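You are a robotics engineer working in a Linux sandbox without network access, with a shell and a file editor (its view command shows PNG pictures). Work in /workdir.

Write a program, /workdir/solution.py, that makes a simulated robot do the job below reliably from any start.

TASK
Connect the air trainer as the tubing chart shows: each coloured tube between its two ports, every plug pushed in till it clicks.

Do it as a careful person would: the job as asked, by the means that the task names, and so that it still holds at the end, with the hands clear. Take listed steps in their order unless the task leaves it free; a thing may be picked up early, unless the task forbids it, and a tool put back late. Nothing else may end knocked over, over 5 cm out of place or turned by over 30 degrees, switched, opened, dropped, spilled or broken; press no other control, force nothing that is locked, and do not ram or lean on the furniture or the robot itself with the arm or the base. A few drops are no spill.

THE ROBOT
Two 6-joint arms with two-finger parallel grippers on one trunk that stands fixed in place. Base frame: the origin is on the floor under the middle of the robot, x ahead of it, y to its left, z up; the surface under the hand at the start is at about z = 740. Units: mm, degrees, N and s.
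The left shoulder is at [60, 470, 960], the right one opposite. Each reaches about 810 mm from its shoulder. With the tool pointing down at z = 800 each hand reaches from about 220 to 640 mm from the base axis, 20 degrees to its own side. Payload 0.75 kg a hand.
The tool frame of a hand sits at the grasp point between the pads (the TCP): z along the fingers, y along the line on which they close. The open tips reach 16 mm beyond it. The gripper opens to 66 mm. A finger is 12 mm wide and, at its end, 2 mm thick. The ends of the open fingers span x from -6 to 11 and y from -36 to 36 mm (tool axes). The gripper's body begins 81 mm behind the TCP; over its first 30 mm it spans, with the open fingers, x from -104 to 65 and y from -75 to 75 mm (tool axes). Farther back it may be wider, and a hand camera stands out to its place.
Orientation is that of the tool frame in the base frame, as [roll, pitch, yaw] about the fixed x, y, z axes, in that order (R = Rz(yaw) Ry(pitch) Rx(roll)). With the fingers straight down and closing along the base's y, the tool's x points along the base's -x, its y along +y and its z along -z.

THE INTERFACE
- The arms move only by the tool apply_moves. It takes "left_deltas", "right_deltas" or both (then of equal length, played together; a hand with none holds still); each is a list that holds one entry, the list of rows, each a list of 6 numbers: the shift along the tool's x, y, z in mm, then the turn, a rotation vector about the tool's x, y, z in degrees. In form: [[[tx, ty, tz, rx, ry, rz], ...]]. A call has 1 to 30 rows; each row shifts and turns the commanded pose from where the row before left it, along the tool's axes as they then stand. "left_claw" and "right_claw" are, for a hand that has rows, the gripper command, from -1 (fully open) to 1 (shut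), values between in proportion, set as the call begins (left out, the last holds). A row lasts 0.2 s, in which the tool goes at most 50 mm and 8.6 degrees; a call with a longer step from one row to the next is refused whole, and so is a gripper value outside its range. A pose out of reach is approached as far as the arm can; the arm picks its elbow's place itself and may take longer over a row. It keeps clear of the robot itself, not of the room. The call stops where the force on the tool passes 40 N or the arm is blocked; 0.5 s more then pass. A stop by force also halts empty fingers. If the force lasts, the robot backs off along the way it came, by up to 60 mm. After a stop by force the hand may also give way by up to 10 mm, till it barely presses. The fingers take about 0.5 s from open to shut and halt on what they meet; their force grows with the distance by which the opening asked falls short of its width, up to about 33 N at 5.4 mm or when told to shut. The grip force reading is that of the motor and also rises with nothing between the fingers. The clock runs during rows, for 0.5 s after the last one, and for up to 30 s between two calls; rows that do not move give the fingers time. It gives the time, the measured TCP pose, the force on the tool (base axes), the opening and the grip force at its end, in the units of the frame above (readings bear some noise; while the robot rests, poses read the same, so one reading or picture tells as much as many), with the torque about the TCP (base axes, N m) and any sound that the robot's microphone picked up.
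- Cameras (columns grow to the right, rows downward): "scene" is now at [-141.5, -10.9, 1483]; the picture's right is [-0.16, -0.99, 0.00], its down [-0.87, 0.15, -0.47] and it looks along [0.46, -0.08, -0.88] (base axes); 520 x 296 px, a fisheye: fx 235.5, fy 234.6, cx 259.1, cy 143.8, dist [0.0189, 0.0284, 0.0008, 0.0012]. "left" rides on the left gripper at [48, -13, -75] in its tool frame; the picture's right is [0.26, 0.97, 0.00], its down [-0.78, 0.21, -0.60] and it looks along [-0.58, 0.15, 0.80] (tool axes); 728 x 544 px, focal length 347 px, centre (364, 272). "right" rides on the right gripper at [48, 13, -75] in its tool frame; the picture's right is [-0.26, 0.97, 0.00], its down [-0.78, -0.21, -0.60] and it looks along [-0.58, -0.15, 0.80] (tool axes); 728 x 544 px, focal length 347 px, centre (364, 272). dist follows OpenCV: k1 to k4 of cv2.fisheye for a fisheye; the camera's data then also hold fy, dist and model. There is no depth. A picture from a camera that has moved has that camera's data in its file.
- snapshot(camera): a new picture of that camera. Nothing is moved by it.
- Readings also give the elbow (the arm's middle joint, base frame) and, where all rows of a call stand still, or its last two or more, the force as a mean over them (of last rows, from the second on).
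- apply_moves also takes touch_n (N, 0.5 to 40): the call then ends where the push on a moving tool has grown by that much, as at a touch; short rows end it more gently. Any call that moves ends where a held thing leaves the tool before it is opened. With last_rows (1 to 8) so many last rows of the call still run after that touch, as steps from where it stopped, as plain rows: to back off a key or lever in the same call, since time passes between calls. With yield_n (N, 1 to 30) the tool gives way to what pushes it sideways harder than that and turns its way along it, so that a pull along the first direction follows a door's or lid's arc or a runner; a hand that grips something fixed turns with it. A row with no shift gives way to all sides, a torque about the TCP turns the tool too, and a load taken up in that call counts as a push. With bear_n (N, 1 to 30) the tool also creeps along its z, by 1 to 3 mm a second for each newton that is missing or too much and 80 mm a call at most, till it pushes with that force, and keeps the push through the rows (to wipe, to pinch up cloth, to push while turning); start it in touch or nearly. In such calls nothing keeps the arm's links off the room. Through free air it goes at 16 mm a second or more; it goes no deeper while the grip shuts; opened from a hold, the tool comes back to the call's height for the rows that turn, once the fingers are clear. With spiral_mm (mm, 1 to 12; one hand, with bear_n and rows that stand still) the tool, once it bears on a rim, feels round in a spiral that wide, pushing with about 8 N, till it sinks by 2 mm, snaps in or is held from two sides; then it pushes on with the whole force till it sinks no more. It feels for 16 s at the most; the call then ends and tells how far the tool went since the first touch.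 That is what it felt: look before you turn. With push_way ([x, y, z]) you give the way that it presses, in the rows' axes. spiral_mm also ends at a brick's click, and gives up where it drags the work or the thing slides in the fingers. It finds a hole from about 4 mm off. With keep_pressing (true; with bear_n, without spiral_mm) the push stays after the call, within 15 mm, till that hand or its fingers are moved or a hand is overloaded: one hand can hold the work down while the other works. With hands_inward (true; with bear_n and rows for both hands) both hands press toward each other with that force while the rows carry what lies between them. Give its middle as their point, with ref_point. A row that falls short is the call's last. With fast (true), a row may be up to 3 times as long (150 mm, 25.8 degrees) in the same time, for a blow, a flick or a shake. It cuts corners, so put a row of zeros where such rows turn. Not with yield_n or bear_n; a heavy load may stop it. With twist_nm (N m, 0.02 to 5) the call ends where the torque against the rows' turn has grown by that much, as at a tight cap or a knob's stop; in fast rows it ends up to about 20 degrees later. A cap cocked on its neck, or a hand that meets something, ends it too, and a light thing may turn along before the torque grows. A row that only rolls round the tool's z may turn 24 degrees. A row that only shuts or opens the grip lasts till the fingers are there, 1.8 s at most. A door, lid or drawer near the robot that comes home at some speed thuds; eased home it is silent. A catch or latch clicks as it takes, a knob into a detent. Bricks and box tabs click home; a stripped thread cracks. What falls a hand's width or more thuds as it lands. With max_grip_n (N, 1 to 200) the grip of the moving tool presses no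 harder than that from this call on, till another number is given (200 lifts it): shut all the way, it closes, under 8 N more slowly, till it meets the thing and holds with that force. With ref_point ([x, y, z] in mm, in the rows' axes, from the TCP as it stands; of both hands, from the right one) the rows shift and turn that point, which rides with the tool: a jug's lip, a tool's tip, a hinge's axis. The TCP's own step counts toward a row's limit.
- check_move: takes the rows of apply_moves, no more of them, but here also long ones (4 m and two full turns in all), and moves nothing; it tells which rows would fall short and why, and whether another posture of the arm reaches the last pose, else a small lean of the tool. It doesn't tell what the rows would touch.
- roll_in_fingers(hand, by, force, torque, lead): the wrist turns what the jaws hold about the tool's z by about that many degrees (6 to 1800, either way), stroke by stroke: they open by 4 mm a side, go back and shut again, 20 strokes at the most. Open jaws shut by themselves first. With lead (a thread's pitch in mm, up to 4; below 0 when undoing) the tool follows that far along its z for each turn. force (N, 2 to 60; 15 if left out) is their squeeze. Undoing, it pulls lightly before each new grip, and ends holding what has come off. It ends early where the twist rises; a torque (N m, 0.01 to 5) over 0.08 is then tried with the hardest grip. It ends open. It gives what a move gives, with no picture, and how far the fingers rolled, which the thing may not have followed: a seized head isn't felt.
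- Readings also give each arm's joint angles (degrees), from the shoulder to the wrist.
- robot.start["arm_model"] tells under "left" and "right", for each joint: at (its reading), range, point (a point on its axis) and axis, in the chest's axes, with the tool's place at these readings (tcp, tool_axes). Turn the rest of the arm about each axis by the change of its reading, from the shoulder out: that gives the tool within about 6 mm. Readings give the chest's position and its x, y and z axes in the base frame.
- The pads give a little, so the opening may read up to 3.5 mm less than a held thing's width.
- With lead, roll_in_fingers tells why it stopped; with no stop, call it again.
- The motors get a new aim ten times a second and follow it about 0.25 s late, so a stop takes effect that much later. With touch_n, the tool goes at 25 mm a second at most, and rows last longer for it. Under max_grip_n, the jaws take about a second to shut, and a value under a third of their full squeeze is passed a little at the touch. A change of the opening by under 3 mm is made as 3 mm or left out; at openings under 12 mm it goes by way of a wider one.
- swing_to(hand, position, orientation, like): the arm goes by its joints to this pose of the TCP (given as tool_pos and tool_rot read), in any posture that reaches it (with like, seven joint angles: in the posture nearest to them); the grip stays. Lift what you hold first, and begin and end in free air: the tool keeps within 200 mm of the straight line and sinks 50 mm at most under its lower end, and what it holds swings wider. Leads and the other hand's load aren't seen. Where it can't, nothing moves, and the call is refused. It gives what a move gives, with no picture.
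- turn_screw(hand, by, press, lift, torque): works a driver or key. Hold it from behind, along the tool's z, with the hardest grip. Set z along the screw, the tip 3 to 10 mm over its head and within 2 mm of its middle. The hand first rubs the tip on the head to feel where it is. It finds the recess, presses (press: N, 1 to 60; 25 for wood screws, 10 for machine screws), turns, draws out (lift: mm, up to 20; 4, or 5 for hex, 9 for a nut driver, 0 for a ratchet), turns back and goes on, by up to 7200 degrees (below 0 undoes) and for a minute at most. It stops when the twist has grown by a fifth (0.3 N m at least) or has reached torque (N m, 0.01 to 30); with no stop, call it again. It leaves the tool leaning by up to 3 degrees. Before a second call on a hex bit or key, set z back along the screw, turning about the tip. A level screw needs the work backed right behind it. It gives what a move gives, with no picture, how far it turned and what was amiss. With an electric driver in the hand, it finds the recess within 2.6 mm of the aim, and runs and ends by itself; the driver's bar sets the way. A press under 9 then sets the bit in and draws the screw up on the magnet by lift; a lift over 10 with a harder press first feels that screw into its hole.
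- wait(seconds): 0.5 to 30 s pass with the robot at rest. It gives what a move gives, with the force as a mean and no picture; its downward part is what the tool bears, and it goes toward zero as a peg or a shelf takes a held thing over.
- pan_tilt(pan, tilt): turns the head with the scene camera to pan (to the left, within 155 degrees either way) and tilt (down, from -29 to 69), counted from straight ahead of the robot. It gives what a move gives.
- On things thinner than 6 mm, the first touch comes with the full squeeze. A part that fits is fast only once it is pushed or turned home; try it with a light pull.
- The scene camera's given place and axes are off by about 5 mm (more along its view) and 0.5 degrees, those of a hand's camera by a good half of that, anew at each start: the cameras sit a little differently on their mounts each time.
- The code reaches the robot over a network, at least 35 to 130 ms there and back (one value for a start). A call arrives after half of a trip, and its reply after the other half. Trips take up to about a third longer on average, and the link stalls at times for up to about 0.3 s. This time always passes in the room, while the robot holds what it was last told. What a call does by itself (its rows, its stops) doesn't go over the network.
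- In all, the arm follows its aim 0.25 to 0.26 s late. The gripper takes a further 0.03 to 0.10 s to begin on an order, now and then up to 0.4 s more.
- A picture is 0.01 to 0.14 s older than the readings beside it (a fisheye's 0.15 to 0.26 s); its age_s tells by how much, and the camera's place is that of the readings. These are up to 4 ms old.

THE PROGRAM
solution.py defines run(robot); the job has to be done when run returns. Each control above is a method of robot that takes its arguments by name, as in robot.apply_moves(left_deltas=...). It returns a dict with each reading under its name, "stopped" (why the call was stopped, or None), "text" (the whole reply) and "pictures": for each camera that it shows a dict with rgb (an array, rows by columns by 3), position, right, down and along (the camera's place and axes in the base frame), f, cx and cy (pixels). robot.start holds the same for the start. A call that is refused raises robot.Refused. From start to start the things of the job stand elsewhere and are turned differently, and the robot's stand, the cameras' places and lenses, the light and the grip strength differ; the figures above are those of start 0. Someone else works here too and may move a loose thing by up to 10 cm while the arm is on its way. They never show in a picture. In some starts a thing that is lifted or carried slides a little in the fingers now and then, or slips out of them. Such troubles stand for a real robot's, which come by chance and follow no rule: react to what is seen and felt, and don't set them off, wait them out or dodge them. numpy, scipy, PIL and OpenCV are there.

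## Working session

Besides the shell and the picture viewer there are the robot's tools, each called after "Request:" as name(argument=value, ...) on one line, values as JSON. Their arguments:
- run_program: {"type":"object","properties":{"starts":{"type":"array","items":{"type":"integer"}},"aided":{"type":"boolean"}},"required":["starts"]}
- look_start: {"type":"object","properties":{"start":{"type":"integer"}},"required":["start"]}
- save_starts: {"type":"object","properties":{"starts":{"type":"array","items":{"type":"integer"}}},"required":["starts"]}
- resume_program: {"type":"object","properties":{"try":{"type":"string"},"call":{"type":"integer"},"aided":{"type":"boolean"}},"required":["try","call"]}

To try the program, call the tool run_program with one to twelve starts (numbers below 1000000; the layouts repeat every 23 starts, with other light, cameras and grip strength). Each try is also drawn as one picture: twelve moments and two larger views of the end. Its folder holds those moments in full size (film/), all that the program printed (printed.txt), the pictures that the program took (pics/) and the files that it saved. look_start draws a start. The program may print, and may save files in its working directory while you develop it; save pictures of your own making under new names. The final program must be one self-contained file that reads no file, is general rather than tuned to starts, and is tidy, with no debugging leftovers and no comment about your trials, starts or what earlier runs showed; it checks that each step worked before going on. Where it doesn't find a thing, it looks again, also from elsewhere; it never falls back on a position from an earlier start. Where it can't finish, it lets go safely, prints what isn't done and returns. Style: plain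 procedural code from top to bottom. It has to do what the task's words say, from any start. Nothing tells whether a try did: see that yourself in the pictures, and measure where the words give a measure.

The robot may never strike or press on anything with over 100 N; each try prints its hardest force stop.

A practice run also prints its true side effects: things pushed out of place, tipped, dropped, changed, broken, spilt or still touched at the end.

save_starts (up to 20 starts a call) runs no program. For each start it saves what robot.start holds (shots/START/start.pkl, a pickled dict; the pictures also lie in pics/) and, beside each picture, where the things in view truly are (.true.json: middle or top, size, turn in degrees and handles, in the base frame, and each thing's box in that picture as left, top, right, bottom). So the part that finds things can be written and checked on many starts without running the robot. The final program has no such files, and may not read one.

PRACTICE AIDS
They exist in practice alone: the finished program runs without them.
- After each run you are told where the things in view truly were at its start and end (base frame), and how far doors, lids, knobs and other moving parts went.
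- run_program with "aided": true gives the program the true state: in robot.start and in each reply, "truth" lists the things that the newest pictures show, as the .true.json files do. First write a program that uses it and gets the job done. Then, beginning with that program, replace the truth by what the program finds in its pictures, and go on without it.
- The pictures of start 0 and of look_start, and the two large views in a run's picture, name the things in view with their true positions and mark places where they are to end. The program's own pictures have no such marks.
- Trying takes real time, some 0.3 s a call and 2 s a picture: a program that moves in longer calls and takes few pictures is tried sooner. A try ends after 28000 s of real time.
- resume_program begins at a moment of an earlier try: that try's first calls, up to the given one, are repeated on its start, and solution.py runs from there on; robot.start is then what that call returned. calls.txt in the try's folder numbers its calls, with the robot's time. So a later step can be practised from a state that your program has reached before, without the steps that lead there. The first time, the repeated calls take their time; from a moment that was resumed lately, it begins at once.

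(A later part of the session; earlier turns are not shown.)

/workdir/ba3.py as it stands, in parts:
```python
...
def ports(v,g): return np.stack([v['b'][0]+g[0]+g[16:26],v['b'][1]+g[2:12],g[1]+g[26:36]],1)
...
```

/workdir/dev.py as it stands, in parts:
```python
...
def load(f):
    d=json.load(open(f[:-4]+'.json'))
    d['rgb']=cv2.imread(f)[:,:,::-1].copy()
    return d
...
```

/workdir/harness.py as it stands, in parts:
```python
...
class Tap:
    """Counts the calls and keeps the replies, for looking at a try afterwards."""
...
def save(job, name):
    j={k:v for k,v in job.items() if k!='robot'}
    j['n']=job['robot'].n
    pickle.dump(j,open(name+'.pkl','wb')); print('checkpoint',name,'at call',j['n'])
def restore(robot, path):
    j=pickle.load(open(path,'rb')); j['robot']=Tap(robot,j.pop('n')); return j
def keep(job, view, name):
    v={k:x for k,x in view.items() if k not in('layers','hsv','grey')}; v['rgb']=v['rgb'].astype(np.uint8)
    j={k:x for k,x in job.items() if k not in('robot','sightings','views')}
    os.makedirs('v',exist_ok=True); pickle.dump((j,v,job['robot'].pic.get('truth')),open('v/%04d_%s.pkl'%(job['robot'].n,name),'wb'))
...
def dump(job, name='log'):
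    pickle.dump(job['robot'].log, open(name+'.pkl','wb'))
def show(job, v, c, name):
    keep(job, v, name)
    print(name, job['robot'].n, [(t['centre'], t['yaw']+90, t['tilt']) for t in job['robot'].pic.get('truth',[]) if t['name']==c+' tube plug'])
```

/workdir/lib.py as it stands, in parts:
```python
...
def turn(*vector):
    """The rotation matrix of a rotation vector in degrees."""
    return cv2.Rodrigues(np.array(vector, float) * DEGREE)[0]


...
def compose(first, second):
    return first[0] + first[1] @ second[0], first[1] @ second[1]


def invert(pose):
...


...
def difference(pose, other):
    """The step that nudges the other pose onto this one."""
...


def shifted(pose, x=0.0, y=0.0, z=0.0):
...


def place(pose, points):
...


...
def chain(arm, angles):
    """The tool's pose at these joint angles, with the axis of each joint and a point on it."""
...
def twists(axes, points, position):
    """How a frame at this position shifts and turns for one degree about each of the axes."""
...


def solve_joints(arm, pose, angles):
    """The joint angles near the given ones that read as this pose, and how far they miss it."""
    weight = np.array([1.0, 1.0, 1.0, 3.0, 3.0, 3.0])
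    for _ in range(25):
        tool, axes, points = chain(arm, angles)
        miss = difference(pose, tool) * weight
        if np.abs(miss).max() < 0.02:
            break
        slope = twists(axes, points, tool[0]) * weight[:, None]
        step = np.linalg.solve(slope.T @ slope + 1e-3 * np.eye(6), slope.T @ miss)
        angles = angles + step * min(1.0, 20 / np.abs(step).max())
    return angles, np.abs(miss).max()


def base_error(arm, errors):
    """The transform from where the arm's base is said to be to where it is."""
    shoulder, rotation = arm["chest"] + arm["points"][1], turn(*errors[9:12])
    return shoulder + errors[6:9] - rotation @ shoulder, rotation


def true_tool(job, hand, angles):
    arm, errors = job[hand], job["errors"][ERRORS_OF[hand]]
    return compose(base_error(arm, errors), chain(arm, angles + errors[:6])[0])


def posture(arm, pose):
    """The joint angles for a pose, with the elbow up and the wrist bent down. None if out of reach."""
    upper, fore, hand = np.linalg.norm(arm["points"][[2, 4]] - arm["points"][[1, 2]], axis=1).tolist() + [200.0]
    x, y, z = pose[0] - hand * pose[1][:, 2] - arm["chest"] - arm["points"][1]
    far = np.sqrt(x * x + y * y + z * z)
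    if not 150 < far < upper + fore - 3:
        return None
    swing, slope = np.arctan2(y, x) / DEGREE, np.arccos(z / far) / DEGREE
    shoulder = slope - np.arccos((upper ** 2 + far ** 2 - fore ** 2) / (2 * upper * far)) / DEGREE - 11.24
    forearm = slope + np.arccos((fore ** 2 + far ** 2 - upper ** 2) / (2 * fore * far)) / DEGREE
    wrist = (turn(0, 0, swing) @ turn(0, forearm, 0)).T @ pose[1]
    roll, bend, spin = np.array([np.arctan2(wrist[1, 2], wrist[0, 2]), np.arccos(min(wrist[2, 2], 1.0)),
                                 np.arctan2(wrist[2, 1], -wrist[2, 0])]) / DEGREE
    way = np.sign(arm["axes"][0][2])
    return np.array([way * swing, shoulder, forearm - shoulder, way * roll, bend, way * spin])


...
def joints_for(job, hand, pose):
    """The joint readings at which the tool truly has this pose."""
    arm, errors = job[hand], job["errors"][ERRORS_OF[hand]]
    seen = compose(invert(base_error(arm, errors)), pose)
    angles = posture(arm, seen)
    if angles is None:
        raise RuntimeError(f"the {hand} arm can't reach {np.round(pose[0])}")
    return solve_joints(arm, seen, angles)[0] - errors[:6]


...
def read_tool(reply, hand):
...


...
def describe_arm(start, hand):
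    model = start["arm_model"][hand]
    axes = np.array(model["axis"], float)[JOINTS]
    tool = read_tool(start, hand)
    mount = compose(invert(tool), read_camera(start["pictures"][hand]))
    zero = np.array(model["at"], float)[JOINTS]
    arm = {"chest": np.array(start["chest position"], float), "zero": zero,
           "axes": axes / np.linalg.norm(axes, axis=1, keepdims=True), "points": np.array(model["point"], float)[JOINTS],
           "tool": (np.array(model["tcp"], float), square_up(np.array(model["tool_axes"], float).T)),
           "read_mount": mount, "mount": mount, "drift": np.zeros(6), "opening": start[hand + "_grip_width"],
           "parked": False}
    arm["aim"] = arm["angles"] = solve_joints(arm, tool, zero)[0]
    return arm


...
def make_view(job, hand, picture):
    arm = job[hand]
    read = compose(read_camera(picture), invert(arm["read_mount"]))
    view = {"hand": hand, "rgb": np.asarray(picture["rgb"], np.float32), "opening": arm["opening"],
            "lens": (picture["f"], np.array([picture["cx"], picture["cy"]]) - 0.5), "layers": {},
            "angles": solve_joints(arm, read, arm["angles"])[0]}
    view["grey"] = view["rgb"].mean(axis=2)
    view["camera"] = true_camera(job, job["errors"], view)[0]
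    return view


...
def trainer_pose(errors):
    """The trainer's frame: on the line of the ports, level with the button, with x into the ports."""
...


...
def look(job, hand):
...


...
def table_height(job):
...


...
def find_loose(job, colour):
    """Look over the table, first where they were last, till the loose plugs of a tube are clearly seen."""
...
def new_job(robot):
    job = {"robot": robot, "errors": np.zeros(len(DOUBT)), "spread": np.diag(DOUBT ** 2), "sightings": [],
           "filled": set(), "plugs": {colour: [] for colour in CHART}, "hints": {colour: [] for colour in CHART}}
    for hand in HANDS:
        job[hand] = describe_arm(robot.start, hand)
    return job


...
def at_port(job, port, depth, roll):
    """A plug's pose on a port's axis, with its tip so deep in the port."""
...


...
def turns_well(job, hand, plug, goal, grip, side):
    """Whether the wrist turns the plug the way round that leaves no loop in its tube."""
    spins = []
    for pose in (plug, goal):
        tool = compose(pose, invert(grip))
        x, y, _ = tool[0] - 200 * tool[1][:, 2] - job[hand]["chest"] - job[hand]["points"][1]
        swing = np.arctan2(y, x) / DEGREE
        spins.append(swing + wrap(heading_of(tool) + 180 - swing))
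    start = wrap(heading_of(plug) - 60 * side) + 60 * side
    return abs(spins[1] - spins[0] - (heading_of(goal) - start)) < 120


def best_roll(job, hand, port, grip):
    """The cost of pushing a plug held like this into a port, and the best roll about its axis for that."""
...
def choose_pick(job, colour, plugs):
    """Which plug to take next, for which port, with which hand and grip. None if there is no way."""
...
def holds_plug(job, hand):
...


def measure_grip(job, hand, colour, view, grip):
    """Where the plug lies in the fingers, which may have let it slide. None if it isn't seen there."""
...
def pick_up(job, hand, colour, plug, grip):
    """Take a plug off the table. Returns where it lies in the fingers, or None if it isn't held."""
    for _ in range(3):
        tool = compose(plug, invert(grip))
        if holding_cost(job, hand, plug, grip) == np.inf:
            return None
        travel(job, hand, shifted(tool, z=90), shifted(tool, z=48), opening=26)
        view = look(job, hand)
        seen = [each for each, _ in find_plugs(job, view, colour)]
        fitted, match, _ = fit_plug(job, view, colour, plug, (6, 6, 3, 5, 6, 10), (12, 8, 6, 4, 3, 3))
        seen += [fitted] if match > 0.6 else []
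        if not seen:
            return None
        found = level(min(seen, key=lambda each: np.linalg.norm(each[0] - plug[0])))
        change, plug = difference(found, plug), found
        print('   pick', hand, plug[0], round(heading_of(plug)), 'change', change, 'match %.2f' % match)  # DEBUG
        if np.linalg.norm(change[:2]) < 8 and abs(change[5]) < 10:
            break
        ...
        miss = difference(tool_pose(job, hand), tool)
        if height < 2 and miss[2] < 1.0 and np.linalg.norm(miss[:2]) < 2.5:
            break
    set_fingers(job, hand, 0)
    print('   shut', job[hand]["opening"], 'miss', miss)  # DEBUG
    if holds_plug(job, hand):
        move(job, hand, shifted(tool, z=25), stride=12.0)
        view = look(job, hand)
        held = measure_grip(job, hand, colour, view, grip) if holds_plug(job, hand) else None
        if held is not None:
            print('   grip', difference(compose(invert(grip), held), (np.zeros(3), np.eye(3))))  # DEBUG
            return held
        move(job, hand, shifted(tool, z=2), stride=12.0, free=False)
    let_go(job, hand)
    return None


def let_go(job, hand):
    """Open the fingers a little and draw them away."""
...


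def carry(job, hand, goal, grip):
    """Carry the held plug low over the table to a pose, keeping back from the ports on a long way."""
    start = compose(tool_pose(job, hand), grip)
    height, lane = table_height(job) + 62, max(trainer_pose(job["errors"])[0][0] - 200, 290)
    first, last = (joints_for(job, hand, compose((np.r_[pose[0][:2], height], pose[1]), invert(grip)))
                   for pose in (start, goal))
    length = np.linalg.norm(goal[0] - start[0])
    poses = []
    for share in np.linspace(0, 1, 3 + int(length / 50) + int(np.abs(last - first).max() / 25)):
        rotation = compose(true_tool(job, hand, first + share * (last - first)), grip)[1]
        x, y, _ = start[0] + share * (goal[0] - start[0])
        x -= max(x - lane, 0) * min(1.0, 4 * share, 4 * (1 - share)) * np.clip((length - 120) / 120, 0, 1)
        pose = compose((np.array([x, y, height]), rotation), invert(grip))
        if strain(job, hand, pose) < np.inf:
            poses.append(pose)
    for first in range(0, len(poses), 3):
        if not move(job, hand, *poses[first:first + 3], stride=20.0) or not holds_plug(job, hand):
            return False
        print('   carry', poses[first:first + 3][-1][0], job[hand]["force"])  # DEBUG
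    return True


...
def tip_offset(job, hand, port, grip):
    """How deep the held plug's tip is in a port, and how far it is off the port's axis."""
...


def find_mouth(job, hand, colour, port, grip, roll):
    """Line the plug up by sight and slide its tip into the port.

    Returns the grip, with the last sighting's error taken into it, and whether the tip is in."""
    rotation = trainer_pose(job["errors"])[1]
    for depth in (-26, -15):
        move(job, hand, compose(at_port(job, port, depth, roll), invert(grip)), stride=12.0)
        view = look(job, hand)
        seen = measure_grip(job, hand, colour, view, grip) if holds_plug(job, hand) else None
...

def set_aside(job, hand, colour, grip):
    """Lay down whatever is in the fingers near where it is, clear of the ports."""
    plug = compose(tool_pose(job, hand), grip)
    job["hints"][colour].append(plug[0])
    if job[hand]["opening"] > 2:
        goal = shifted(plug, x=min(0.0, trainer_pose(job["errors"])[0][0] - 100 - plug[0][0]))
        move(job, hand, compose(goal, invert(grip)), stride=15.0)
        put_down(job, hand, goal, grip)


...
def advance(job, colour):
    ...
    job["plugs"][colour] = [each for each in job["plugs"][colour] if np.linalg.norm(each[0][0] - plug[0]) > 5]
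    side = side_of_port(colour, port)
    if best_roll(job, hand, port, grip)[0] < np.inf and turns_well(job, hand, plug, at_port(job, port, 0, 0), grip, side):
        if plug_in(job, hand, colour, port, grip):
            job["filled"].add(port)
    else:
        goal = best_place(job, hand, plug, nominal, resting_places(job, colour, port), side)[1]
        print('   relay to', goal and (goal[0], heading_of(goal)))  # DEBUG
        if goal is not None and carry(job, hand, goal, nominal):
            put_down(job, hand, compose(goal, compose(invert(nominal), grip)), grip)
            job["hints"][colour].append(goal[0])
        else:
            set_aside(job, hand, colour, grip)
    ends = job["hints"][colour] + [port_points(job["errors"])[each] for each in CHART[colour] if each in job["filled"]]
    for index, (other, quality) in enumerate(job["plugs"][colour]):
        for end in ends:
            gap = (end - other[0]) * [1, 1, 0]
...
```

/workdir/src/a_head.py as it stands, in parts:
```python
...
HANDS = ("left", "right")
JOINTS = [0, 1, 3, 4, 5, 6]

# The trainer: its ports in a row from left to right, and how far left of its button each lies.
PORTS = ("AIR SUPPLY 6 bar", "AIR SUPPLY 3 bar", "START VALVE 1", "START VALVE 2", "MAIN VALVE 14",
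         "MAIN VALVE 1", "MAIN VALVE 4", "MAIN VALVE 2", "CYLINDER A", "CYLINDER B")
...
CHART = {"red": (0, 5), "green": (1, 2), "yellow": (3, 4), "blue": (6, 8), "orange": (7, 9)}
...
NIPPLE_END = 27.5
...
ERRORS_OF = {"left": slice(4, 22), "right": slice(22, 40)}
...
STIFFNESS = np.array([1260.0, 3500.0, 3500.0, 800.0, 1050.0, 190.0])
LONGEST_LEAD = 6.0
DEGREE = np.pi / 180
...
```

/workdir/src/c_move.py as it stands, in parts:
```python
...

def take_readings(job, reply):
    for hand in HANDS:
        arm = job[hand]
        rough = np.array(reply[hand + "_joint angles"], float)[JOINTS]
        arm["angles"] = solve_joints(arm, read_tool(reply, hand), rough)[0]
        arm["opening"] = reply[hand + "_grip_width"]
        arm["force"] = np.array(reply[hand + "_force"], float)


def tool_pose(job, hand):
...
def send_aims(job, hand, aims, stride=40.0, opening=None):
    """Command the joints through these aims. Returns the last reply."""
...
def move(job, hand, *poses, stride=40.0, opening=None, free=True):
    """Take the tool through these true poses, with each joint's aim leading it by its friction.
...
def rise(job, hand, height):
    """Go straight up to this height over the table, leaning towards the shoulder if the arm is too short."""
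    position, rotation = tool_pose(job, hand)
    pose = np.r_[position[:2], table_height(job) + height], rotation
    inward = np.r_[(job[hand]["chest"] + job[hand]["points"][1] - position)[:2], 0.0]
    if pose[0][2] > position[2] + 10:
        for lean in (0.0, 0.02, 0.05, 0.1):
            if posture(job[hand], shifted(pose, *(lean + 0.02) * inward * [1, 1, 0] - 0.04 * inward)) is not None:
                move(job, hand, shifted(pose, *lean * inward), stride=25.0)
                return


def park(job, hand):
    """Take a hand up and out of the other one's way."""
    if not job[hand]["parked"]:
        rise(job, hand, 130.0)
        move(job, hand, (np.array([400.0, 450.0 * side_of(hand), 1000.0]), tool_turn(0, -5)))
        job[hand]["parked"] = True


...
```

```bash
cd /workdir && cut -c1-150 runs/020_start0/printed.txt | head -130; tail -22 runs/020_start0/printed.txt | cut -c1-150; ls runs/020_start0/pics | tail -30
```

```text
3 right
   pick right [418.8 -45.2 749. ] 0 change [-1.   0.4  0.1  0.   0.  -0.8] match 1.00
   shut 13.9 miss [-0.1 -0.1  0.6 -0.1 -0.   0. ]
   grip [ 2.5 -0.2 -0.4  0.3  0.9  0.9]
   carry [425.3   4.8 813.1] [-3.4 -4.   1.1]
   carry [430.3  30.5 812.7] [-2.6 -6.   1.2]
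roll 20
   line -40 True grip change [-1.2  0.4  0.5 -0.3  1.8 -0.2] tip [-41.5   1.5  -3.8]
   line -26 True grip change [-0.   0.2  0.1  0.5 -0.3  0.2] tip [-26.2  -0.   -4.1]
   line -20 True grip change [-0.4  0.1  0.2 -0.2  0.3 -0.2] tip [-21.4   0.4  -5. ]
   near -2 [-2.1  0.6  0.1] [-4.5 -5.3  1.2]
   near 2.5 [0.1 0.5 0.2] [-8.2 -7.1  2.9]
trial 0 mode 0 bias [0.  0.1 0.3]
      seek 0 [2.5 0.  1. ] [-4.2  2.4 -3.4]
      seek 1 [2.9 0.2 1.1] [-3.9  3.  -2.7]
      back 0 [1.1 0.5 1.2] [4.5 6.7 0.1]
      back 4 [-16.5   7.1  -5.3] [ 0.2  1.2 -0.5]
   line -26 False grip change [ 0.5 -0.1 -0.3  0.2 -0.7 -0.6] tip [-26.1  -1.9  -3.4]
   near -2 [-2.6  0.2 -0.6] [-4.9 -6.7  1.5]
   near 2.5 [-0.4  0.9 -1.1] [-7.5 -7.1  2.9]
trial 1 mode 1 bias [ 0.   0.1 -0.5]
      seek 0 [ 4.6 -0.1  0.9] [-3.5  3.3 -2.3]
      back 0 [4.2 0.2 1.1] [ 1.7  1.9 -0.2]
      back 4 [-10.5   8.9  -0.3] [ 0.8  1.1 -1.6]
   line -26 True grip change [-0.2  0.1  0.1  0.3  0.4 -0.2] tip [-26.3   0.5  -2.9]
   near -2 [-1.9  1.4 -0.2] [-4.7 -5.8  1.2]
   near 2.5 [-0.1  1.5  0.1] [-5.8 -6.7  2.2]
trial 2 mode 2 bias [0.  0.4 0.2]
      seek 0 [ 5.  -0.8  1.1] [-3.3  8.4  1.5]
      back 0 [ 4.1 -0.3  1.3] [2.5 3.5 1.1]
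      back 4 [1.6 0.1 1.4] [4.7 1.1 2.9]
      back 6 [-25.1  15.8  -3.6] [ 1.  -0.2 -0.6]
   line -26 True grip change [-0.5  0.2  0.3  0.1  1.5  0.3] tip [-26.2  -0.2  -4.1]
   near -2 [-2.   0.3 -0.3] [-5.2 -5.3  1.4]
   near 2.5 [-0.3  0.7 -0. ] [-8.5 -8.2  3.7]
trial 3 mode 3 bias [ 0.  -0.2  0.2]
      seek 0 [2.9 0.  0.9] [-1.7  4.4 -0.3]
      back 0 [2.2 0.2 1.1] [4.3 3.7 0.4]
      back 4 [-15.9  10.8  -2.3] [ 1.4  2.2 -1.5]
   line -26 True grip change [ 0.3 -0.1 -0.3 -0.5 -0.8 -0. ] tip [-25.7  -1.4  -2.1]
   near -2 [-3.1  0.1  0.4] [-4.3 -5.   2. ]
   near 2.5 [-0.3  1.3 -0.1] [-10.  -10.    4.6]
trial 4 mode 0 bias [0.  0.1 0.1]
      seek 0 [1.3 0.5 0.6] [-7.4  0.1  1.1]
      seek 1 [3.7 0.4 1.1] [-3.9  1.9 -3.3]
      back 0 [3.2 0.5 1.2] [ 1.5  2.9 -0.8]
      back 4 [1.8 0.7 1. ] [ 3.4 -1.3  2.3]
      back 6 [-25.9  16.9  -5.2] [ 0.2  0.4 -0.3]
   line -26 False grip change [ 0.1 -0.  -0.   0.9 -0.4 -0.3] tip [-25.4  -1.4  -4.6]
   near -2 [-2.2  0.4  0.2] [-3.8 -5.7  1.6]
   near 2.5 [-0.3  1.3  0. ] [-6.5 -7.   2.6]
trial 5 mode 1 bias [0.  0.  0.2]
      seek 0 [ 3.5 -0.   1. ] [-4.2  1.7 -1.5]
      back 0 [3.  0.1 1.2] [ 3.   3.2 -1.1]
      back 4 [2.3 0.3 1.1] [5.3 1.1 3.3]
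      back 6 [-24.4  19.   -1.7] [ 0.7  3.5 -0.3]
   line -26 False grip change [-0.1  0.   0.   0.1  0.  -0. ] tip [-27.3  -1.9  -5.5]
   near -2 [-2.6 -0.6  0. ] [-5. -5.  1.]
   near 2.5 [-0.3  0.8 -0.1] [-6.6 -7.2  2.3]
trial 6 mode 2 bias [ 0.  -0.3 -0.1]
      seek 0 [ 7.2 -1.3  2.5] [ 0.4  9.7 -1.4]
      back 0 [ 7.3 -1.   2.7] [-0.6 -0.5  1.2]
      back 4 [ 5.8 -1.1  3. ] [ 2.3 -2.   1.7]
      back 6 [ 5.2 -0.7  3. ] [7.4 0.  3.8]
      back 8 [1.9 0.  2.3] [ 4.2 -2.8  4.2]
      back 10 [-43.7  29.8  -6.8] [ 1.5  2.9 -1. ]
   line -26 False grip change [ 0.  -0.  -0.1  0.1  1.1  0.1] tip [-25.5  -1.8  -6.3]
   near -2 [-2.3  1.2  0.7] [-4.9 -5.2  1.1]
   near 2.5 [-0.4  1.5  0.7] [-7.2 -7.1  2.7]
trial 7 mode 3 bias [ 0.  -0.2  0.2]
      seek 0 [ 3.7 -0.4  1.1] [-4.3  2.9 -3.6]
      back 0 [2.2 0.3 1.3] [0.6 0.6 1.2]
      back 4 [-16.2  12.7  -1.2] [ 1.4  1.5 -1.2]
   line -26 True grip change [ 0.2 -0.1 -0.1 -0.8 -0.3  0.1] tip [-25.4   1.3  -1.3]
   near -2 [-2.6 -0.  -1.3] [-3.7 -4.2  0.9]
   near 2.5 [-0.4  1.  -0.5] [-8.4 -8.8  4.1]
trial 8 mode 0 bias [ 0.   0.  -0.1]
      seek 0 [1.7 0.3 0.6] [-7.6 -0.3  2.5]
      seek 1 [ 3.8 -0.1  0.9] [-6.3 -0.3 -1.7]
      back 0 [3.8 0.2 0.9] [2.5 4.2 1.7]
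      back 4 [2.2 0.4 1.2] [ 1.8 -0.9  3.5]
      back 6 [-20.5  15.8  -2.3] [1.  1.  0.2]
   line -26 True grip change [-0.   0.  -0.   0.3 -0.2 -0.1] tip [-25.6  -0.3  -4.3]
   near -2 [-1.8  0.8 -0.3] [-3.9 -6.1  2.1]
   near 2.5 [-0.6  1.5 -1.4] [-4.6 -5.8  1.5]
trial 9 mode 1 bias [ 0.  -0.3 -0.1]
      seek 0 [-0.4  0.7 -1.6] [-7.1  0.2  0.8]
      seek 1 [-0.4  0.9 -1.5] [-6.2  2.4  0.5]
      seek 2 [ 3.1 -0.   1. ] [-0.1  5.2 -1.4]
      back 0 [ 1.6 -0.   1.1] [4.7 7.  0. ]
      back 4 [-14.5   8.4  -3.7] [ 0.4  2.  -1.2]
   line -26 True grip change [-0.2  0.   0.2  0.2  0.1 -0. ] tip [-25.7  -0.8  -4.5]
   near -2 [-2.2 -1.  -1.6] [-3.5 -6.2  0.8]
   near 2.5 [-0.4  0.9 -0.5] [-5.  -6.1  1.5]
trial 10 mode 2 bias [ 0.   0.  -0.1]
      seek 0 [ 5.7 -1.4  3.3] [-4.1  7.   0.6]
      back 0 [ 5.6 -1.1  3.6] [1.5 1.1 2.2]
      back 4 [ 5.1 -1.1  3.9] [ 3.1 -1.9  0.9]
      back 6 [ 1.4 -0.1  3. ] [ 5.4 -2.8  4.5]
      back 8 [-35.3  25.5  -3.1] [ 1.7  1.9 -0.5]
   line -26 True grip change [ 0.3 -0.1 -0.5 -0.3  2.   0.2] tip [-25.2   0.1  -3.6]
   near -2 [-1.9  0.7  0.8] [-5.3 -4.7  0.9]
   near 2.5 [-0.1  1.6  0.1] [-8.7 -7.2  4.3]
trial 11 mode 3 bias [0.  0.5 0.4]
      seek 0 [3.6 0.1 0.8] [-2.9  3.1 -1.2]
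      back 0 [2.7 0.5 1.1] [4.3 6.5 0.5]
      back 4 [-15.1  10.9  -2.6] [ 1.4  2.3 -1.1]
   line -26 True grip change [-0.2  0.   0.1 -0.3 -0.4 -0.3] tip [-24.5  -0.4  -2.1]
   near -2 [-2.3 -0.8 -0.7] [-4.  -5.8  1.7]
   near 2.5 [-0.6  1.3 -1.6] [-6.7 -5.7  3. ]
trial 12 mode 0 bias [ 0.  -1.1 -0.8]
      seek 0 [-0.5  2.1 -0.6] [-7.8  0.  -2.3]
      seek 1 [-0.3  2.3  0.2] [-7.7  0.6  3.7]
      seek 2 [ 3.9 -0.5  1.1] [-6.8 -2.7 -1.7]
      back 0 [ 3.1 -0.1  1.2] [-0.2 -0.5  0.3]
      back 4 [ 2.3 -0.   1.4] [5.3 2.2 2.4]
      back 6 [-14.5  11.6  -1.9] [ 1.2  3.  -0.6]
   line -26 True grip change [-0.2  0.   0.  -0.4  0.   0.5] tip [-26.3   1.1  -2.9]
   near -2 [-1.   1.1  0.1] [-1.3 -2.5  1.1]
   near 2.5 [-0.5  1.3 -0.2] [-6.5 -7.4  3.4]
trial 13 mode 1 bias [ 0.  -0.1 -0.2]
      seek 0 [ 2.6 -0.1  1.2] [-5.3  1.  -1.8]
      back 0 [1.9 0.2 1.2] [3.6 5.9 0.5]
      back 4 [-15.9   9.7  -3.3] [ 1.3  3.8 -0.5]
   line -26 False grip change [-0.  0.  0. -0. -0.  0.] tip [-26.5  -2.2  -3.7]
   near -2 [-1.7  0.7  0.1] [-3.8 -5.6  1.1]
   near 2.5 [-0.1  1.  -0.1] [-9.  -8.3  4.1]
trial 14 mode 2 bias [0.  0.1 0.1]
      seek 0 [ 5.2 -0.8  1.9] [ 0.5  9.4 -1.9]
      back 0 [ 5.1 -0.4  2.1] [1.3 0.9 1.7]
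      back 0 [ 3.1 -0.1  1.2] [-0.2 -0.5  0.3]
      back 4 [ 2.3 -0.   1.4] [5.3 2.2 2.4]
      back 6 [-14.5  11.6  -1.9] [ 1.2  3.  -0.6]
   line -26 True grip change [-0.2  0.   0.  -0.4  0.   0.5] tip [-26.3   1.1  -2.9]
   near -2 [-1.   1.1  0.1] [-1.3 -2.5  1.1]
   near 2.5 [-0.5  1.3 -0.2] [-6.5 -7.4  3.4]
trial 13 mode 1 bias [ 0.  -0.1 -0.2]
      seek 0 [ 2.6 -0.1  1.2] [-5.3  1.  -1.8]
      back 0 [1.9 0.2 1.2] [3.6 5.9 0.5]
      back 4 [-15.9   9.7  -3.3] [ 1.3  3.8 -0.5]
   line -26 False grip change [-0.  0.  0. -0. -0.  0.] tip [-26.5  -2.2  -3.7]
   near -2 [-1.7  0.7  0.1] [-3.8 -5.6  1.1]
   near 2.5 [-0.1  1.  -0.1] [-9.  -8.3  4.1]
trial 14 mode 2 bias [0.  0.1 0.1]
      seek 0 [ 5.2 -0.8  1.9] [ 0.5  9.4 -1.9]
      back 0 [ 5.1 -0.4  2.1] [1.3 0.9 1.7]
      back 4 [ 2.9 -0.1  1.9] [3.4 0.6 2.7]
      back 6 [-24.   16.1  -4.6] [ 2.6  4.3 -0.1]
   line -26 True grip change [ 0.4 -0.1 -0.3  0.3  0.4  0.4] tip [-25.8   0.5  -4.2]
   near -2 [-1.5  0.2 -1.1] [-3.6 -5.2  1.3]
   near 2.5 [-0.6  2.9 -1.1] [-6.  -5.4  1.8]
trial 15 mode 3 bias [ 0.   0.8 -0.4]
498_right.json
498_right.png
510_right.json
510_right.png
522_right.json
522_right.png
534_right.json
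534_right.png
547_right.json
547_right.png
560_right.json
560_right.png
574_right.json
574_right.png
586_right.json
586_right.png
599_right.json
599_right.png
613_right.json
613_right.png
626_right.json
626_right.png
638_right.json
638_right.png
652_right.json
652_right.png
664_right.json
664_right.png
676_right.json
676_right.png
```

```bash
cd /workdir && python3 - <<'EOF'
p='src/b_geom.py'; s=open(p).read()
s=s.replace('''def posture(arm, pose):
    """The joint angles for a pose, with the elbow up and the wrist bent down. None if out of reach."""
    upper, fore, hand = np.linalg.norm(arm["points"][[2, 4]] - arm["points"][[1, 2]], axis=1).tolist() + [200.0]
    x, y, z = pose[0] - hand * pose[1][:, 2] - arm["chest"] - arm["points"][1]
''','''def posture(job, hand, pose):
    """The joint angles for a true pose, with the elbow up and the wrist bent down. None if out of reach."""
    arm = job[hand]
    pose = compose(invert(base_error(arm, job["errors"][ERRORS_OF[hand]])), pose)
    upper, fore = np.linalg.norm(arm["points"][[2, 4]] - arm["points"][[1, 2]], axis=1)
    x, y, z = pose[0] - HAND_LENGTH * pose[1][:, 2] - arm["shoulder"]
''')
s=s.replace('''    arm, errors = job[hand], job["errors"][ERRORS_OF[hand]]
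    angles = posture(arm, compose(invert(base_error(arm, errors)), pose))
    if angles is None:
        return np.inf
    _, shoulder, elbow, roll, bend, spin = angles - errors[:6]
''','''    angles = posture(job, hand, pose)
    if angles is None:
        return np.inf
    _, shoulder, elbow, roll, bend, spin = angles - job["errors"][ERRORS_OF[hand]][:6]
''')
s=s.replace('''    seen = compose(invert(base_error(arm, errors)), pose)
    angles = posture(arm, seen)
''','''    angles = posture(job, hand, pose)
''')
s=s.replace("return solve_joints(arm, seen, angles)[0] - errors[:6]","return solve_joints(arm, compose(invert(base_error(arm, errors)), pose), angles) - errors[:6]")
s=s.replace('''    shoulder, rotation = arm["chest"] + arm["points"][1], turn(*errors[9:12])
    return shoulder + errors[6:9] - rotation @ shoulder, rotation''','''    rotation = turn(*errors[9:12])
    return arm["shoulder"] + errors[6:9] - rotation @ arm["shoulder"], rotation''')
s=s.replace('''"""The joint angles near the given ones that read as this pose, and how far they miss it."""''','''"""The joint angles near the given ones that read as this pose."""''')
s=s.replace("    return angles, np.abs(miss).max()\n","    return angles\n")
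s=s.replace('''    arm["aim"] = arm["angles"] = solve_joints(arm, tool, zero)[0]''','''    arm["shoulder"] = arm["chest"] + arm["points"][1]
    arm["aim"] = arm["angles"] = solve_joints(arm, tool, zero)''')
s=s.replace('''/ DEGREE - 11.24''','''/ DEGREE - UPPER_ARM_BEND''')
open(p,'w').write(s)

p='src/a_head.py'; s=open(p).read()
s=s.replace('''JOINTS = [0, 1, 3, 4, 5, 6]
''','''JOINTS = [0, 1, 3, 4, 5, 6]
HAND_LENGTH = 200.0
UPPER_ARM_BEND = 11.24
''')
open(p,'w').write(s)

p='src/c_move.py'; s=open(p).read()
s=s.replace("solve_joints(arm, read_tool(reply, hand), rough)[0]","solve_joints(arm, read_tool(reply, hand), rough)")
s=s.replace('''def take_readings(job, reply):
''','''def take_readings(job, reply):
    job["clicks"] += any(sound in str(reply.get("heard")) for sound in ("snap", "click"))
''')
a=s.index('    position, rotation = tool_pose(job, hand)\n    pose = np.r_'); b=s.index('def park')
s=s[:a]+'''    position, rotation = tool_pose(job, hand)
    for lean in (0.0, 0.02, 0.05, 0.1):
        pose = np.r_[(position + lean * (job[hand]["shoulder"] - position))[:2], table_height(job) + height], rotation
        if pose[0][2] > position[2] + 10 and posture(job, hand, pose) is not None:
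            move(job, hand, pose, stride=25.0)
            return


'''+s[b:]
open(p,'w').write(s)

p='src/d_see.py'; s=open(p).read()
s=s.replace('solve_joints(arm, read, arm["angles"])[0]','solve_joints(arm, read, arm["angles"])')
open(p,'w').write(s)
p='src/e_survey.py'; s=open(p).read()
s=s.replace('''"filled": set(), "plugs"''','''"clicks": 0, "failures": [], "filled": set(), "plugs"''')
open(p,'w').write(s)
p='src/f_plan.py'; s=open(p).read()
s=s.replace('''tool[0] - 200 * tool[1][:, 2] - job[hand]["chest"] - job[hand]["points"][1]''','''tool[0] - HAND_LENGTH * tool[1][:, 2] - job[hand]["shoulder"]''')
open(p,'w').write(s)

p='src/g_act.py'; s=open(p).read()
a=s.index('def find_mouth'); b=s.index('def set_aside')
s=s[:a]+'''def pushing_aim(job, hand, plug, grip, force):
    """The joints' aim at which the soft arm, held up at this plug pose, puts this force on the plug's tip."""
    arm = job[hand]
    angles = joints_for(job, hand, compose(plug, invert(grip)))
    tool, axes, points = chain(arm, angles)
    give = twists(axes, points, place(compose(tool, grip), [NIPPLE_END, 0, 0]))[:3].T / DEGREE / STIFFNESS[:, None]
    lead = give @ trainer_pose(job["errors"])[1] @ force
    lead += give[:, 1] * (np.clip(lead[0], -LONGEST_LEAD, LONGEST_LEAD) - lead[0]) / give[0, 1]
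    return angles + lead + arm["drift"]


def sight_port(job, hand, colour, port, grip, roll):
    """Look at the held plug and its port together. Returns the grip as it is now, or None if it won't do."""
    for depth in (-38, -24):
        move(job, hand, compose(shifted(at_port(job, port, depth, roll), z=-4), invert(grip)), stride=12.0)
        view = look(job, hand)
        seen = measure_grip(job, hand, colour, view, grip) if holds_plug(job, hand) else None
        show(job, view, colour, 'line')  # DEBUG
        if seen is None or best_roll(job, hand, port, seen)[0] == np.inf:
            return None
        print('   line', depth, port in view["rings"], 'grip change', difference(compose(invert(grip), seen), (np.zeros(3), np.eye(3))), 'tip', tip_offset(job, hand, port, seen))  # DEBUG
        grip = seen
    return grip


def find_mouth(job, hand, port, grip, roll):
    """Set the plug's tip on the port and work it into the bore with light pushes to all sides."""
    for depth, stride in ((-13, 6.0), (-7, 2.0), (-2.5, 1.5), (2.5, 1.2)):
        if not move(job, hand, compose(at_port(job, port, depth, roll), invert(grip)), stride=stride, free=depth < 0):
            return False
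        print('   near', depth, tip_offset(job, hand, port, grip), job[hand]["force"])  # DEBUG
    for size in (2.0, 3.0, 4.0, 5.0, None):
        depth, *aside = tip_offset(job, hand, port, grip)
        if depth > 2.8 or np.hypot(*aside) > 4 or size is None:
            return depth > 2.8 and np.hypot(*aside) < 3
        inward = -np.array(aside) * (2.5 if depth < 1 else 1.0) / max(0.7, np.hypot(*aside))
        forces = [(push, *(inward + size * np.array(way))) for way in ((0, 1), (1, 0), (0, -1), (-1, 0))
                  for push in (7.0, 7.0, 2.5)] + [(6.0, 0.0, 0.0)] * 2
        plug = at_port(job, port, depth + 1, roll)
        if send_aims(job, hand, [pushing_aim(job, hand, plug, grip, force) for force in forces])["stopped"]:
            return False
        print('   seek', size, tip_offset(job, hand, port, grip), job[hand]["force"])  # DEBUG


def push_home(job, hand, port, grip, roll):
    """Push straight along the port's axis, harder by steps and rocking a little if it binds, till it clicks."""
    arm, clicks = job[hand], job["clicks"]
    rocking = [(0, 0)] + [(size * pitch, size * yaw) for size in (1.5, 3.0, 4.5)
                          for pitch, yaw in ((1, 0), (-1, 0), (0, 0.6), (0, -0.6))]
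    force, trim, lean, stalls = 6.0, np.zeros(6), np.zeros(2), 0
    depth, *aside = tip_offset(job, hand, port, grip)
    mouth = shifted(at_port(job, port, NIPPLE_END, 0), 0.0, *aside)
    for _ in range(30):
        force = min(force + 4, 22.0 if depth > 6 else 11.0)
        rock = lean + rocking[stalls]
        plug = compose(mouth, (np.zeros(3), turn(0, *rock)))
        plug = compose(plug, (np.array([depth + 1.5 - NIPPLE_END, 0.0, 0.0]), turn(roll, 0, 0)))
        stopped = send_aims(job, hand, [pushing_aim(job, hand, plug, grip, (force, 0, 0)) + trim] * 2, 10.0)["stopped"]
        offset = tip_offset(job, hand, port, grip)
        print('   push', force, rock, offset, arm["force"], difference(compose(tool_pose(job, hand), grip), plug)[3:], job["clicks"] - clicks)  # DEBUG
        if stopped or job["clicks"] > clicks or not holds_plug(job, hand) or offset[0] > 19 or np.hypot(*offset[1:]) > 5:
            break
        reached = joints_for(job, hand, compose(shifted(plug, offset[0] - depth - 1.5), invert(grip)))
        trim = np.clip(trim + 0.4 * (reached - arm["angles"]), -1, 1)
        if offset[0] > depth + 0.6:
            lean, stalls = rock, 0
        elif force >= (18 if depth > 6 else 11):
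            stalls += 1
        if stalls == len(rocking):
            break
        depth = offset[0]
    send_aims(job, hand, [arm["angles"] + arm["drift"]], stride=20.0)
    return job["clicks"] > clicks and offset[0] > 11


def draw_back(job, hand, port, grip, roll):
    """Pull a plug that hasn't clicked straight out of its port again."""
    for force in (0, 3, 5, 7, 9, 12, 15):
        depth = tip_offset(job, hand, port, grip)[0]
        if depth > 2.2:
            send_aims(job, hand, [pushing_aim(job, hand, at_port(job, port, depth - 4, roll), grip, (-force, 0, 0))], 10.0)
            print('   back', force, tip_offset(job, hand, port, grip), job[hand]["force"])  # DEBUG
    move(job, hand, compose(at_port(job, port, -25, roll), invert(grip)), stride=8.0, free=False)


def plug_in(job, hand, colour, port, grip):
    """Take the held plug to its port and push it home. Tells whether it clicked; the hand ends empty."""
    roll = best_roll(job, hand, port, grip)[1]
    if carry(job, hand, colour, at_port(job, port, -55, roll), grip):
        for _ in range(4):
            seen = sight_port(job, hand, colour, port, grip, roll)
            if seen is None:
                break
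            grip = seen
            if find_mouth(job, hand, port, grip, roll) and push_home(job, hand, port, grip, roll):
                let_go(job, hand)
                return True
            draw_back(job, hand, port, grip, roll)
    set_aside(job, hand, colour, grip)
    return False


'''+s[b:]
s=s.replace("def carry(job, hand, goal, grip):","def carry(job, hand, colour, goal, grip):")
s=s.replace('''    """Carry the held plug low over the table to a pose, keeping back from the ports on a long way."""''','''    """Carry the held plug low over the table to a pose. A loose other end is drawn along clear of the ports."""''')
s=s.replace('''    poses = []
    for share in np.linspace(0, 1, 3 + int(length / 50)''','''    detour = 0.0 if job["filled"] & set(CHART[colour]) else np.clip((length - 120) / 120, 0, 1)
    poses = []
    for share in np.linspace(0, 1, 3 + int(length / 50)''')
s=s.replace("* np.clip((length - 120) / 120, 0, 1)\n        pose","* detour\n        pose")
s=s.replace("carry(job, hand, goal, nominal)","carry(job, hand, colour, goal, nominal)")
s=s.replace('''        view = look(job, hand)
        seen = [each for each, _ in find_plugs''','''        view = look(job, hand)
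        show(job, view, colour, 'pick')  # DEBUG
        seen = [each for each, _ in find_plugs''')
s=s.replace('''        held = measure_grip(job, hand, colour, view, grip) if holds_plug(job, hand) else None
''','''        held = measure_grip(job, hand, colour, view, grip) if holds_plug(job, hand) else None
        show(job, view, colour, 'held')  # DEBUG
''')
open(p,'w').write(s)
EOF
cat > build.sh <<'EOF'
#!/bin/bash
cd /workdir; cat src/[a-z]_*.py | sed 's/^from scipy import ndimage$/from scipy import ndimage\nfrom harness import *  # DEBUG/' > lib.py
EOF
./build.sh
python3 - <<'EOF'
p='/workdir/harness.py'; s=open(p).read()
s=s.replace('''    j=pickle.load(open(path,'rb')); j['robot']=Tap(robot,j.pop('n')); return j''','''    j=pickle.load(open(path,'rb')); j['robot']=Tap(robot,j.pop('n'))
    j.setdefault('clicks',0); j.setdefault('failures',[])
    for h in ('left','right'): j[h]['shoulder']=j[h]['chest']+j[h]['points'][1]
    return j''')
s=s.replace('''    print(name, job['robot'].n, [(t['centre'], t['yaw']+90, t['tilt']) for t in job['robot'].pic.get('truth',[]) if t['name']==c+' tube plug'])''','''    if job['robot'].pic.get('truth'): print(name, job['robot'].n, [(t['centre'], t['yaw']+90, t['tilt']) for t in job['robot'].pic.get('truth',[]) if t['name']==c+' tube plug'])''')
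s+='''
import builtins
def print(*a):
    with open('debug.txt','a') as f: builtins.print(*a,file=f)
'''
open(p,'w').write(s)
EOF
cat > solution.py <<'EOF'
import sys
sys.path.insert(0, '/workdir')
import lib
from lib import *
from harness import *

def run(robot):
    job = restore(robot, '/workdir/runs/019_start0/c415.pkl')
    try:
        colour='yellow'
        plugs = find_loose(job, colour)
        plug, port, hand, nominal = choose_pick(job, colour, plugs)
        print(port, hand)
        grip = pick_up(job, hand, colour, plug, nominal)
        roll = best_roll(job, hand, port, grip)[1]
        carry(job, hand, colour, at_port(job, port, -55, roll), grip)
        print('roll', roll)
        for trial in range(5):
            grip = sight_port(job, hand, colour, port, grip, roll)
            ok = find_mouth(job, hand, port, grip, roll)
            print('trial', trial, ok)
            if trial < 4: draw_back(job, hand, port, grip, roll)
        print(push_home(job, hand, port, grip, roll))
        save(job, 'home')
        for force in (3,6,9,12,15,18,21,24,27,30):
            depth = tip_offset(job, hand, port, grip)[0]
            r=send_aims(job, hand, [pushing_aim(job, hand, at_port(job, port, depth - 1, roll), grip, (-force, 0, 0))]*2, 10.0)
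            print('pull', force, tip_offset(job, hand, port, grip), job[hand]['force'], job[hand]['opening'])
            if r['stopped'] or tip_offset(job, hand, port, grip)[0]<5: break
        look(job, hand)
    finally:
        dump(job)
EOF
```

```text
(no output)
```

Request:
resume_program(try="019_start0", call=415)

```text
start 0: the program ran to its end; ended at 511 s after 93 calls; force stops 0; side effects: yellow link b is still touched; yellow link b does not stay where it was left; picture: runs/021_start0/film.png
truly, at the start (base frame, mm): red link tube middle [329.0, 30.0, 743.0]; red tube plug middle [478.0, 41.0, 747.0], turned -116.0 degrees; red tube plug middle [412.0, -94.0, 747.0], turned -116.0 degrees; green link tube middle [380.0, 177.0, 743.0]; green tube plug middle [474.0, 191.0, 747.0], turned -103.0 degrees; green tube plug middle [459.0, 124.0, 747.0], turned -102.0 degrees; yellow link tube middle [259.0, -236.0, 745.0]; yellow tube plug middle [351.0, -213.0, 748.0], turned -97.0 degrees; yellow tube plug middle [344.0, -279.0, 748.0], turned -96.0 degrees; blue link tube middle [309.0, 319.0, 743.0]; blue tube plug middle [409.0, 313.0, 747.0], turned -113.0 degrees; blue tube plug middle [382.0, 251.0, 747.0], turned -113.0 degrees; orange link tube middle [326.0, -229.0, 743.0]; orange tube plug middle [405.0, -149.0, 747.0], turned -62.0 degrees; orange tube plug middle [436.0, -209.0, 747.0], turned -62.0 degrees; start valve button middle [567.0, 63.0, 830.0], slid to -0.0 (shut 0.0, open 5.0)
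truly, at the end (base frame, mm): red link tube middle [402.0, 72.0, 756.0]; red tube plug middle [509.0, 222.0, 780.0], turned -90.0 degrees; green link tube middle [422.0, 128.0, 766.0]; green tube plug middle [509.0, 168.0, 780.0], turned -90.0 degrees; green tube plug middle [509.0, 88.0, 780.0], turned -90.0 degrees; yellow link tube middle [353.0, 73.0, 749.0]; yellow tube plug middle [439.0, 77.0, 769.0], turned -87.0 degrees; blue link tube middle [309.0, 319.0, 743.0]; blue tube plug middle [409.0, 313.0, 747.0], turned -113.0 degrees; blue tube plug middle [382.0, 251.0, 747.0], turned -113.0 degrees; orange link tube middle [412.0, -263.0, 761.0]; start valve button middle [567.0, 63.0, 830.0], slid to -0.0 (shut 0.0, open 5.0); tubing chart middle [745.0, -167.0, 873.0], turned -89.0 degrees
truly, parts that move: start valve button slides from 0 (shut) to 5 (open) mm: -0 at the start, -0 to -0 on the way, -0 at the end
```

```bash
cd /workdir && cut -c1-150 runs/021_start0/debug.txt
```

```text
3 right
   pick right [418.9 -45.3 748.9] 0 change [-1.2  0.4 -0.1  0.   0.  -0.9] match 1.00
   shut 13.9 miss [-0.9 -0.   0.9 -0.1  0.2  0. ]
   grip [ 2.2 -0.1 -0.7  0.4  1.6  0.3]
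   carry [425.6   4.3 813.3] [-2.1 -4.6  0.6]
   carry [430.5  30.3 812.9] [-2.1 -4.6  0.4]
roll 20
   line -38 True grip change [-0.1  0.2 -0.4 -0.1  0.1 -0. ] tip [-38.8  -0.1  -5.7]
   line -24 True grip change [-0.7  0.2  0.5  0.1  0.5  0.2] tip [-25.8   0.5  -4.7]
   near -13 [-13.4   0.8  -1.3] [-3.5 -5.2  1.4]
   near -7 [-8.8  0.7 -0.7] [-4.7 -4.4  1.1]
   near -2.5 [-3.9  1.4  0.1] [-4.  -5.8  1.2]
   near 2.5 [ 0.2  0.5 -0.3] [-7.  -7.3  2.2]
   seek 2.0 [ 4.2 -0.3  1.2] [-5.2  1.4 -4.2]
trial 0 True
   back 0 [3.7 0.  1.1] [4.  5.3 0.6]
   back 3 [-9.   8.   0.2] [2.2 3.3 0.6]
   line -38 False grip change [ 0.4 -0.1 -0.3 -0.3 -0.2 -0.3] tip [-36.6  -2.1  -7.4]
   line -24 True grip change [ 0.7  0.  -0.5  0.3 -1.3  0.5] tip [-22.5  -0.7  -2. ]
   near -13 [-13.2   0.5   1.4] [-4.  -5.6  1.7]
   near -7 [-7.9  0.3  0.6] [-4.4 -6.4  1.8]
   near -2.5 [-2.2  1.5  1.2] [-4.6 -5.4  0.9]
   near 2.5 [ 0.9  0.8 -0.5] [-8.4 -8.7  3.9]
   seek 2.0 [ 2.6 -0.1  0.8] [-4.3  1.6  1.3]
   seek 3.0 [ 5.7 -0.1  1. ] [-4.8  3.5 -1.9]
trial 1 True
   back 0 [5.  0.1 1.1] [ 1.3  1.2 -0.9]
   back 3 [3.8 0.3 0.9] [3.5 2.  2.3]
   back 5 [-12.6   9.9  -2.6] [ 2.1  3.5 -0.7]
   line -38 False grip change [-0.4  0.   0.2 -0.5  0.6 -0.5] tip [-38.8  -0.7  -7.8]
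   line -24 True grip change [ 0.1  0.  -0.   0.3 -0.3  0.2] tip [-22.6  -0.3  -3. ]
   near -13 [-12.1  -1.3  -0.3] [-4.7 -5.4  1.2]
   near -7 [-7.8  1.4  0.3] [-4.5 -5.3  0.9]
   near -2.5 [-2.   3.1  2. ] [-1.8 -1.6  0.8]
   near 2.5 [ 1.1  0.2 -0. ] [-4.8 -5.8  1.5]
   seek 2.0 [ 3.5 -0.4  1.1] [-2.2  4.4 -2.1]
trial 2 True
   back 0 [ 3.  -0.1  1.2] [4.6 6.1 0.7]
   back 3 [-10.7   7.9  -1.4] [ 1.8  3.4 -0.7]
   line -38 False grip change [-0.3  0.1  0.2 -0.4  1.  -0.4] tip [-39.2  -2.2  -7.5]
   line -24 True grip change [-0.1  0.1  0.1  0.3 -0.2  0.3] tip [-23.2  -0.6  -3.2]
   near -13 [-13.7  -0.4   0.6] [-4.7 -5.3  0.7]
   near -7 [-9.3  0.7  0.4] [-4.5 -4.2  0.3]
   near -2.5 [-2.9 -0.2  1. ] [-4.1 -6.   1.8]
   near 2.5 [0.6 0.7 0.2] [-6.2 -5.6  2.6]
   seek 2.0 [ 3.8 -0.3  1.2] [-3.7  2.9 -3.3]
trial 3 True
   back 0 [ 3.5 -0.1  1.2] [3.8 3.9 0. ]
   back 3 [2.3 0.2 1.2] [5.  2.8 1.8]
   back 5 [-20.7  14.4  -2.5] [ 2.3  3.3 -0.4]
   line -38 True grip change [ 0.  -0.  -0.1 -0.2  0.3 -0.4] tip [-38.    0.1  -6.5]
   line -24 True grip change [ 0.4 -0.  -0.2  0.3 -0.9  0.4] tip [-22.7  -0.6  -2.2]
   near -13 [-12.8   0.5  -0.2] [-4.  -4.2  1.8]
   near -7 [-8.   1.1  0.2] [-4.3 -5.1  0.1]
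   near -2.5 [-3.4  0.9  0.4] [-4.1 -5.   2. ]
   near 2.5 [ 1.3  0.5 -0. ] [-6.5 -6.8  2.7]
   seek 2.0 [ 4.7 -0.2  0.9] [-4.4  1.7 -1.5]
trial 4 True
   push 10.0 [0. 0.] [ 5.3 -0.1  1. ] [-10.7  -1.9  -4.7] [ 0.  -0.1  0.4] 0
   push 11.0 [0. 0.] [ 6.8 -0.5  0.8] [-11.4  -0.9  -5.3] [0.2 0.  0.1] 0
   push 15.0 [0. 0.] [ 9.7 -0.5  0.8] [-13.9  -0.5  -5.3] [ 0.1 -0.3  0.2] 0
  [call 500 apply_moves] None {'heard': 'snap'}
   push 19.0 [0. 0.] [15.1 -0.5  1.3] [-16.6  -4.   -7.5] [-0.  -0.7  0.2] 1
True
checkpoint home at call 501
pull 3 [15.1 -0.1  1.8] [ 1.6 -3.8 -1.8] 13.9
pull 6 [14.9 -0.1  2. ] [7.4 1.3 1.6] 13.9
pull 9 [14.7 -0.   2.1] [10.   1.   2.2] 13.9
pull 12 [14.5  0.1  2. ] [10.6 -1.4  4. ] 13.9
pull 15 [12.9  0.2  1.9] [12.4 -1.1  5.3] 13.9
  [call 507 apply_moves] None {'heard': 'pop'}
pull 18 [-55.2  42.  -11.3] [-1.6  2.3  1.1] 13.9
```

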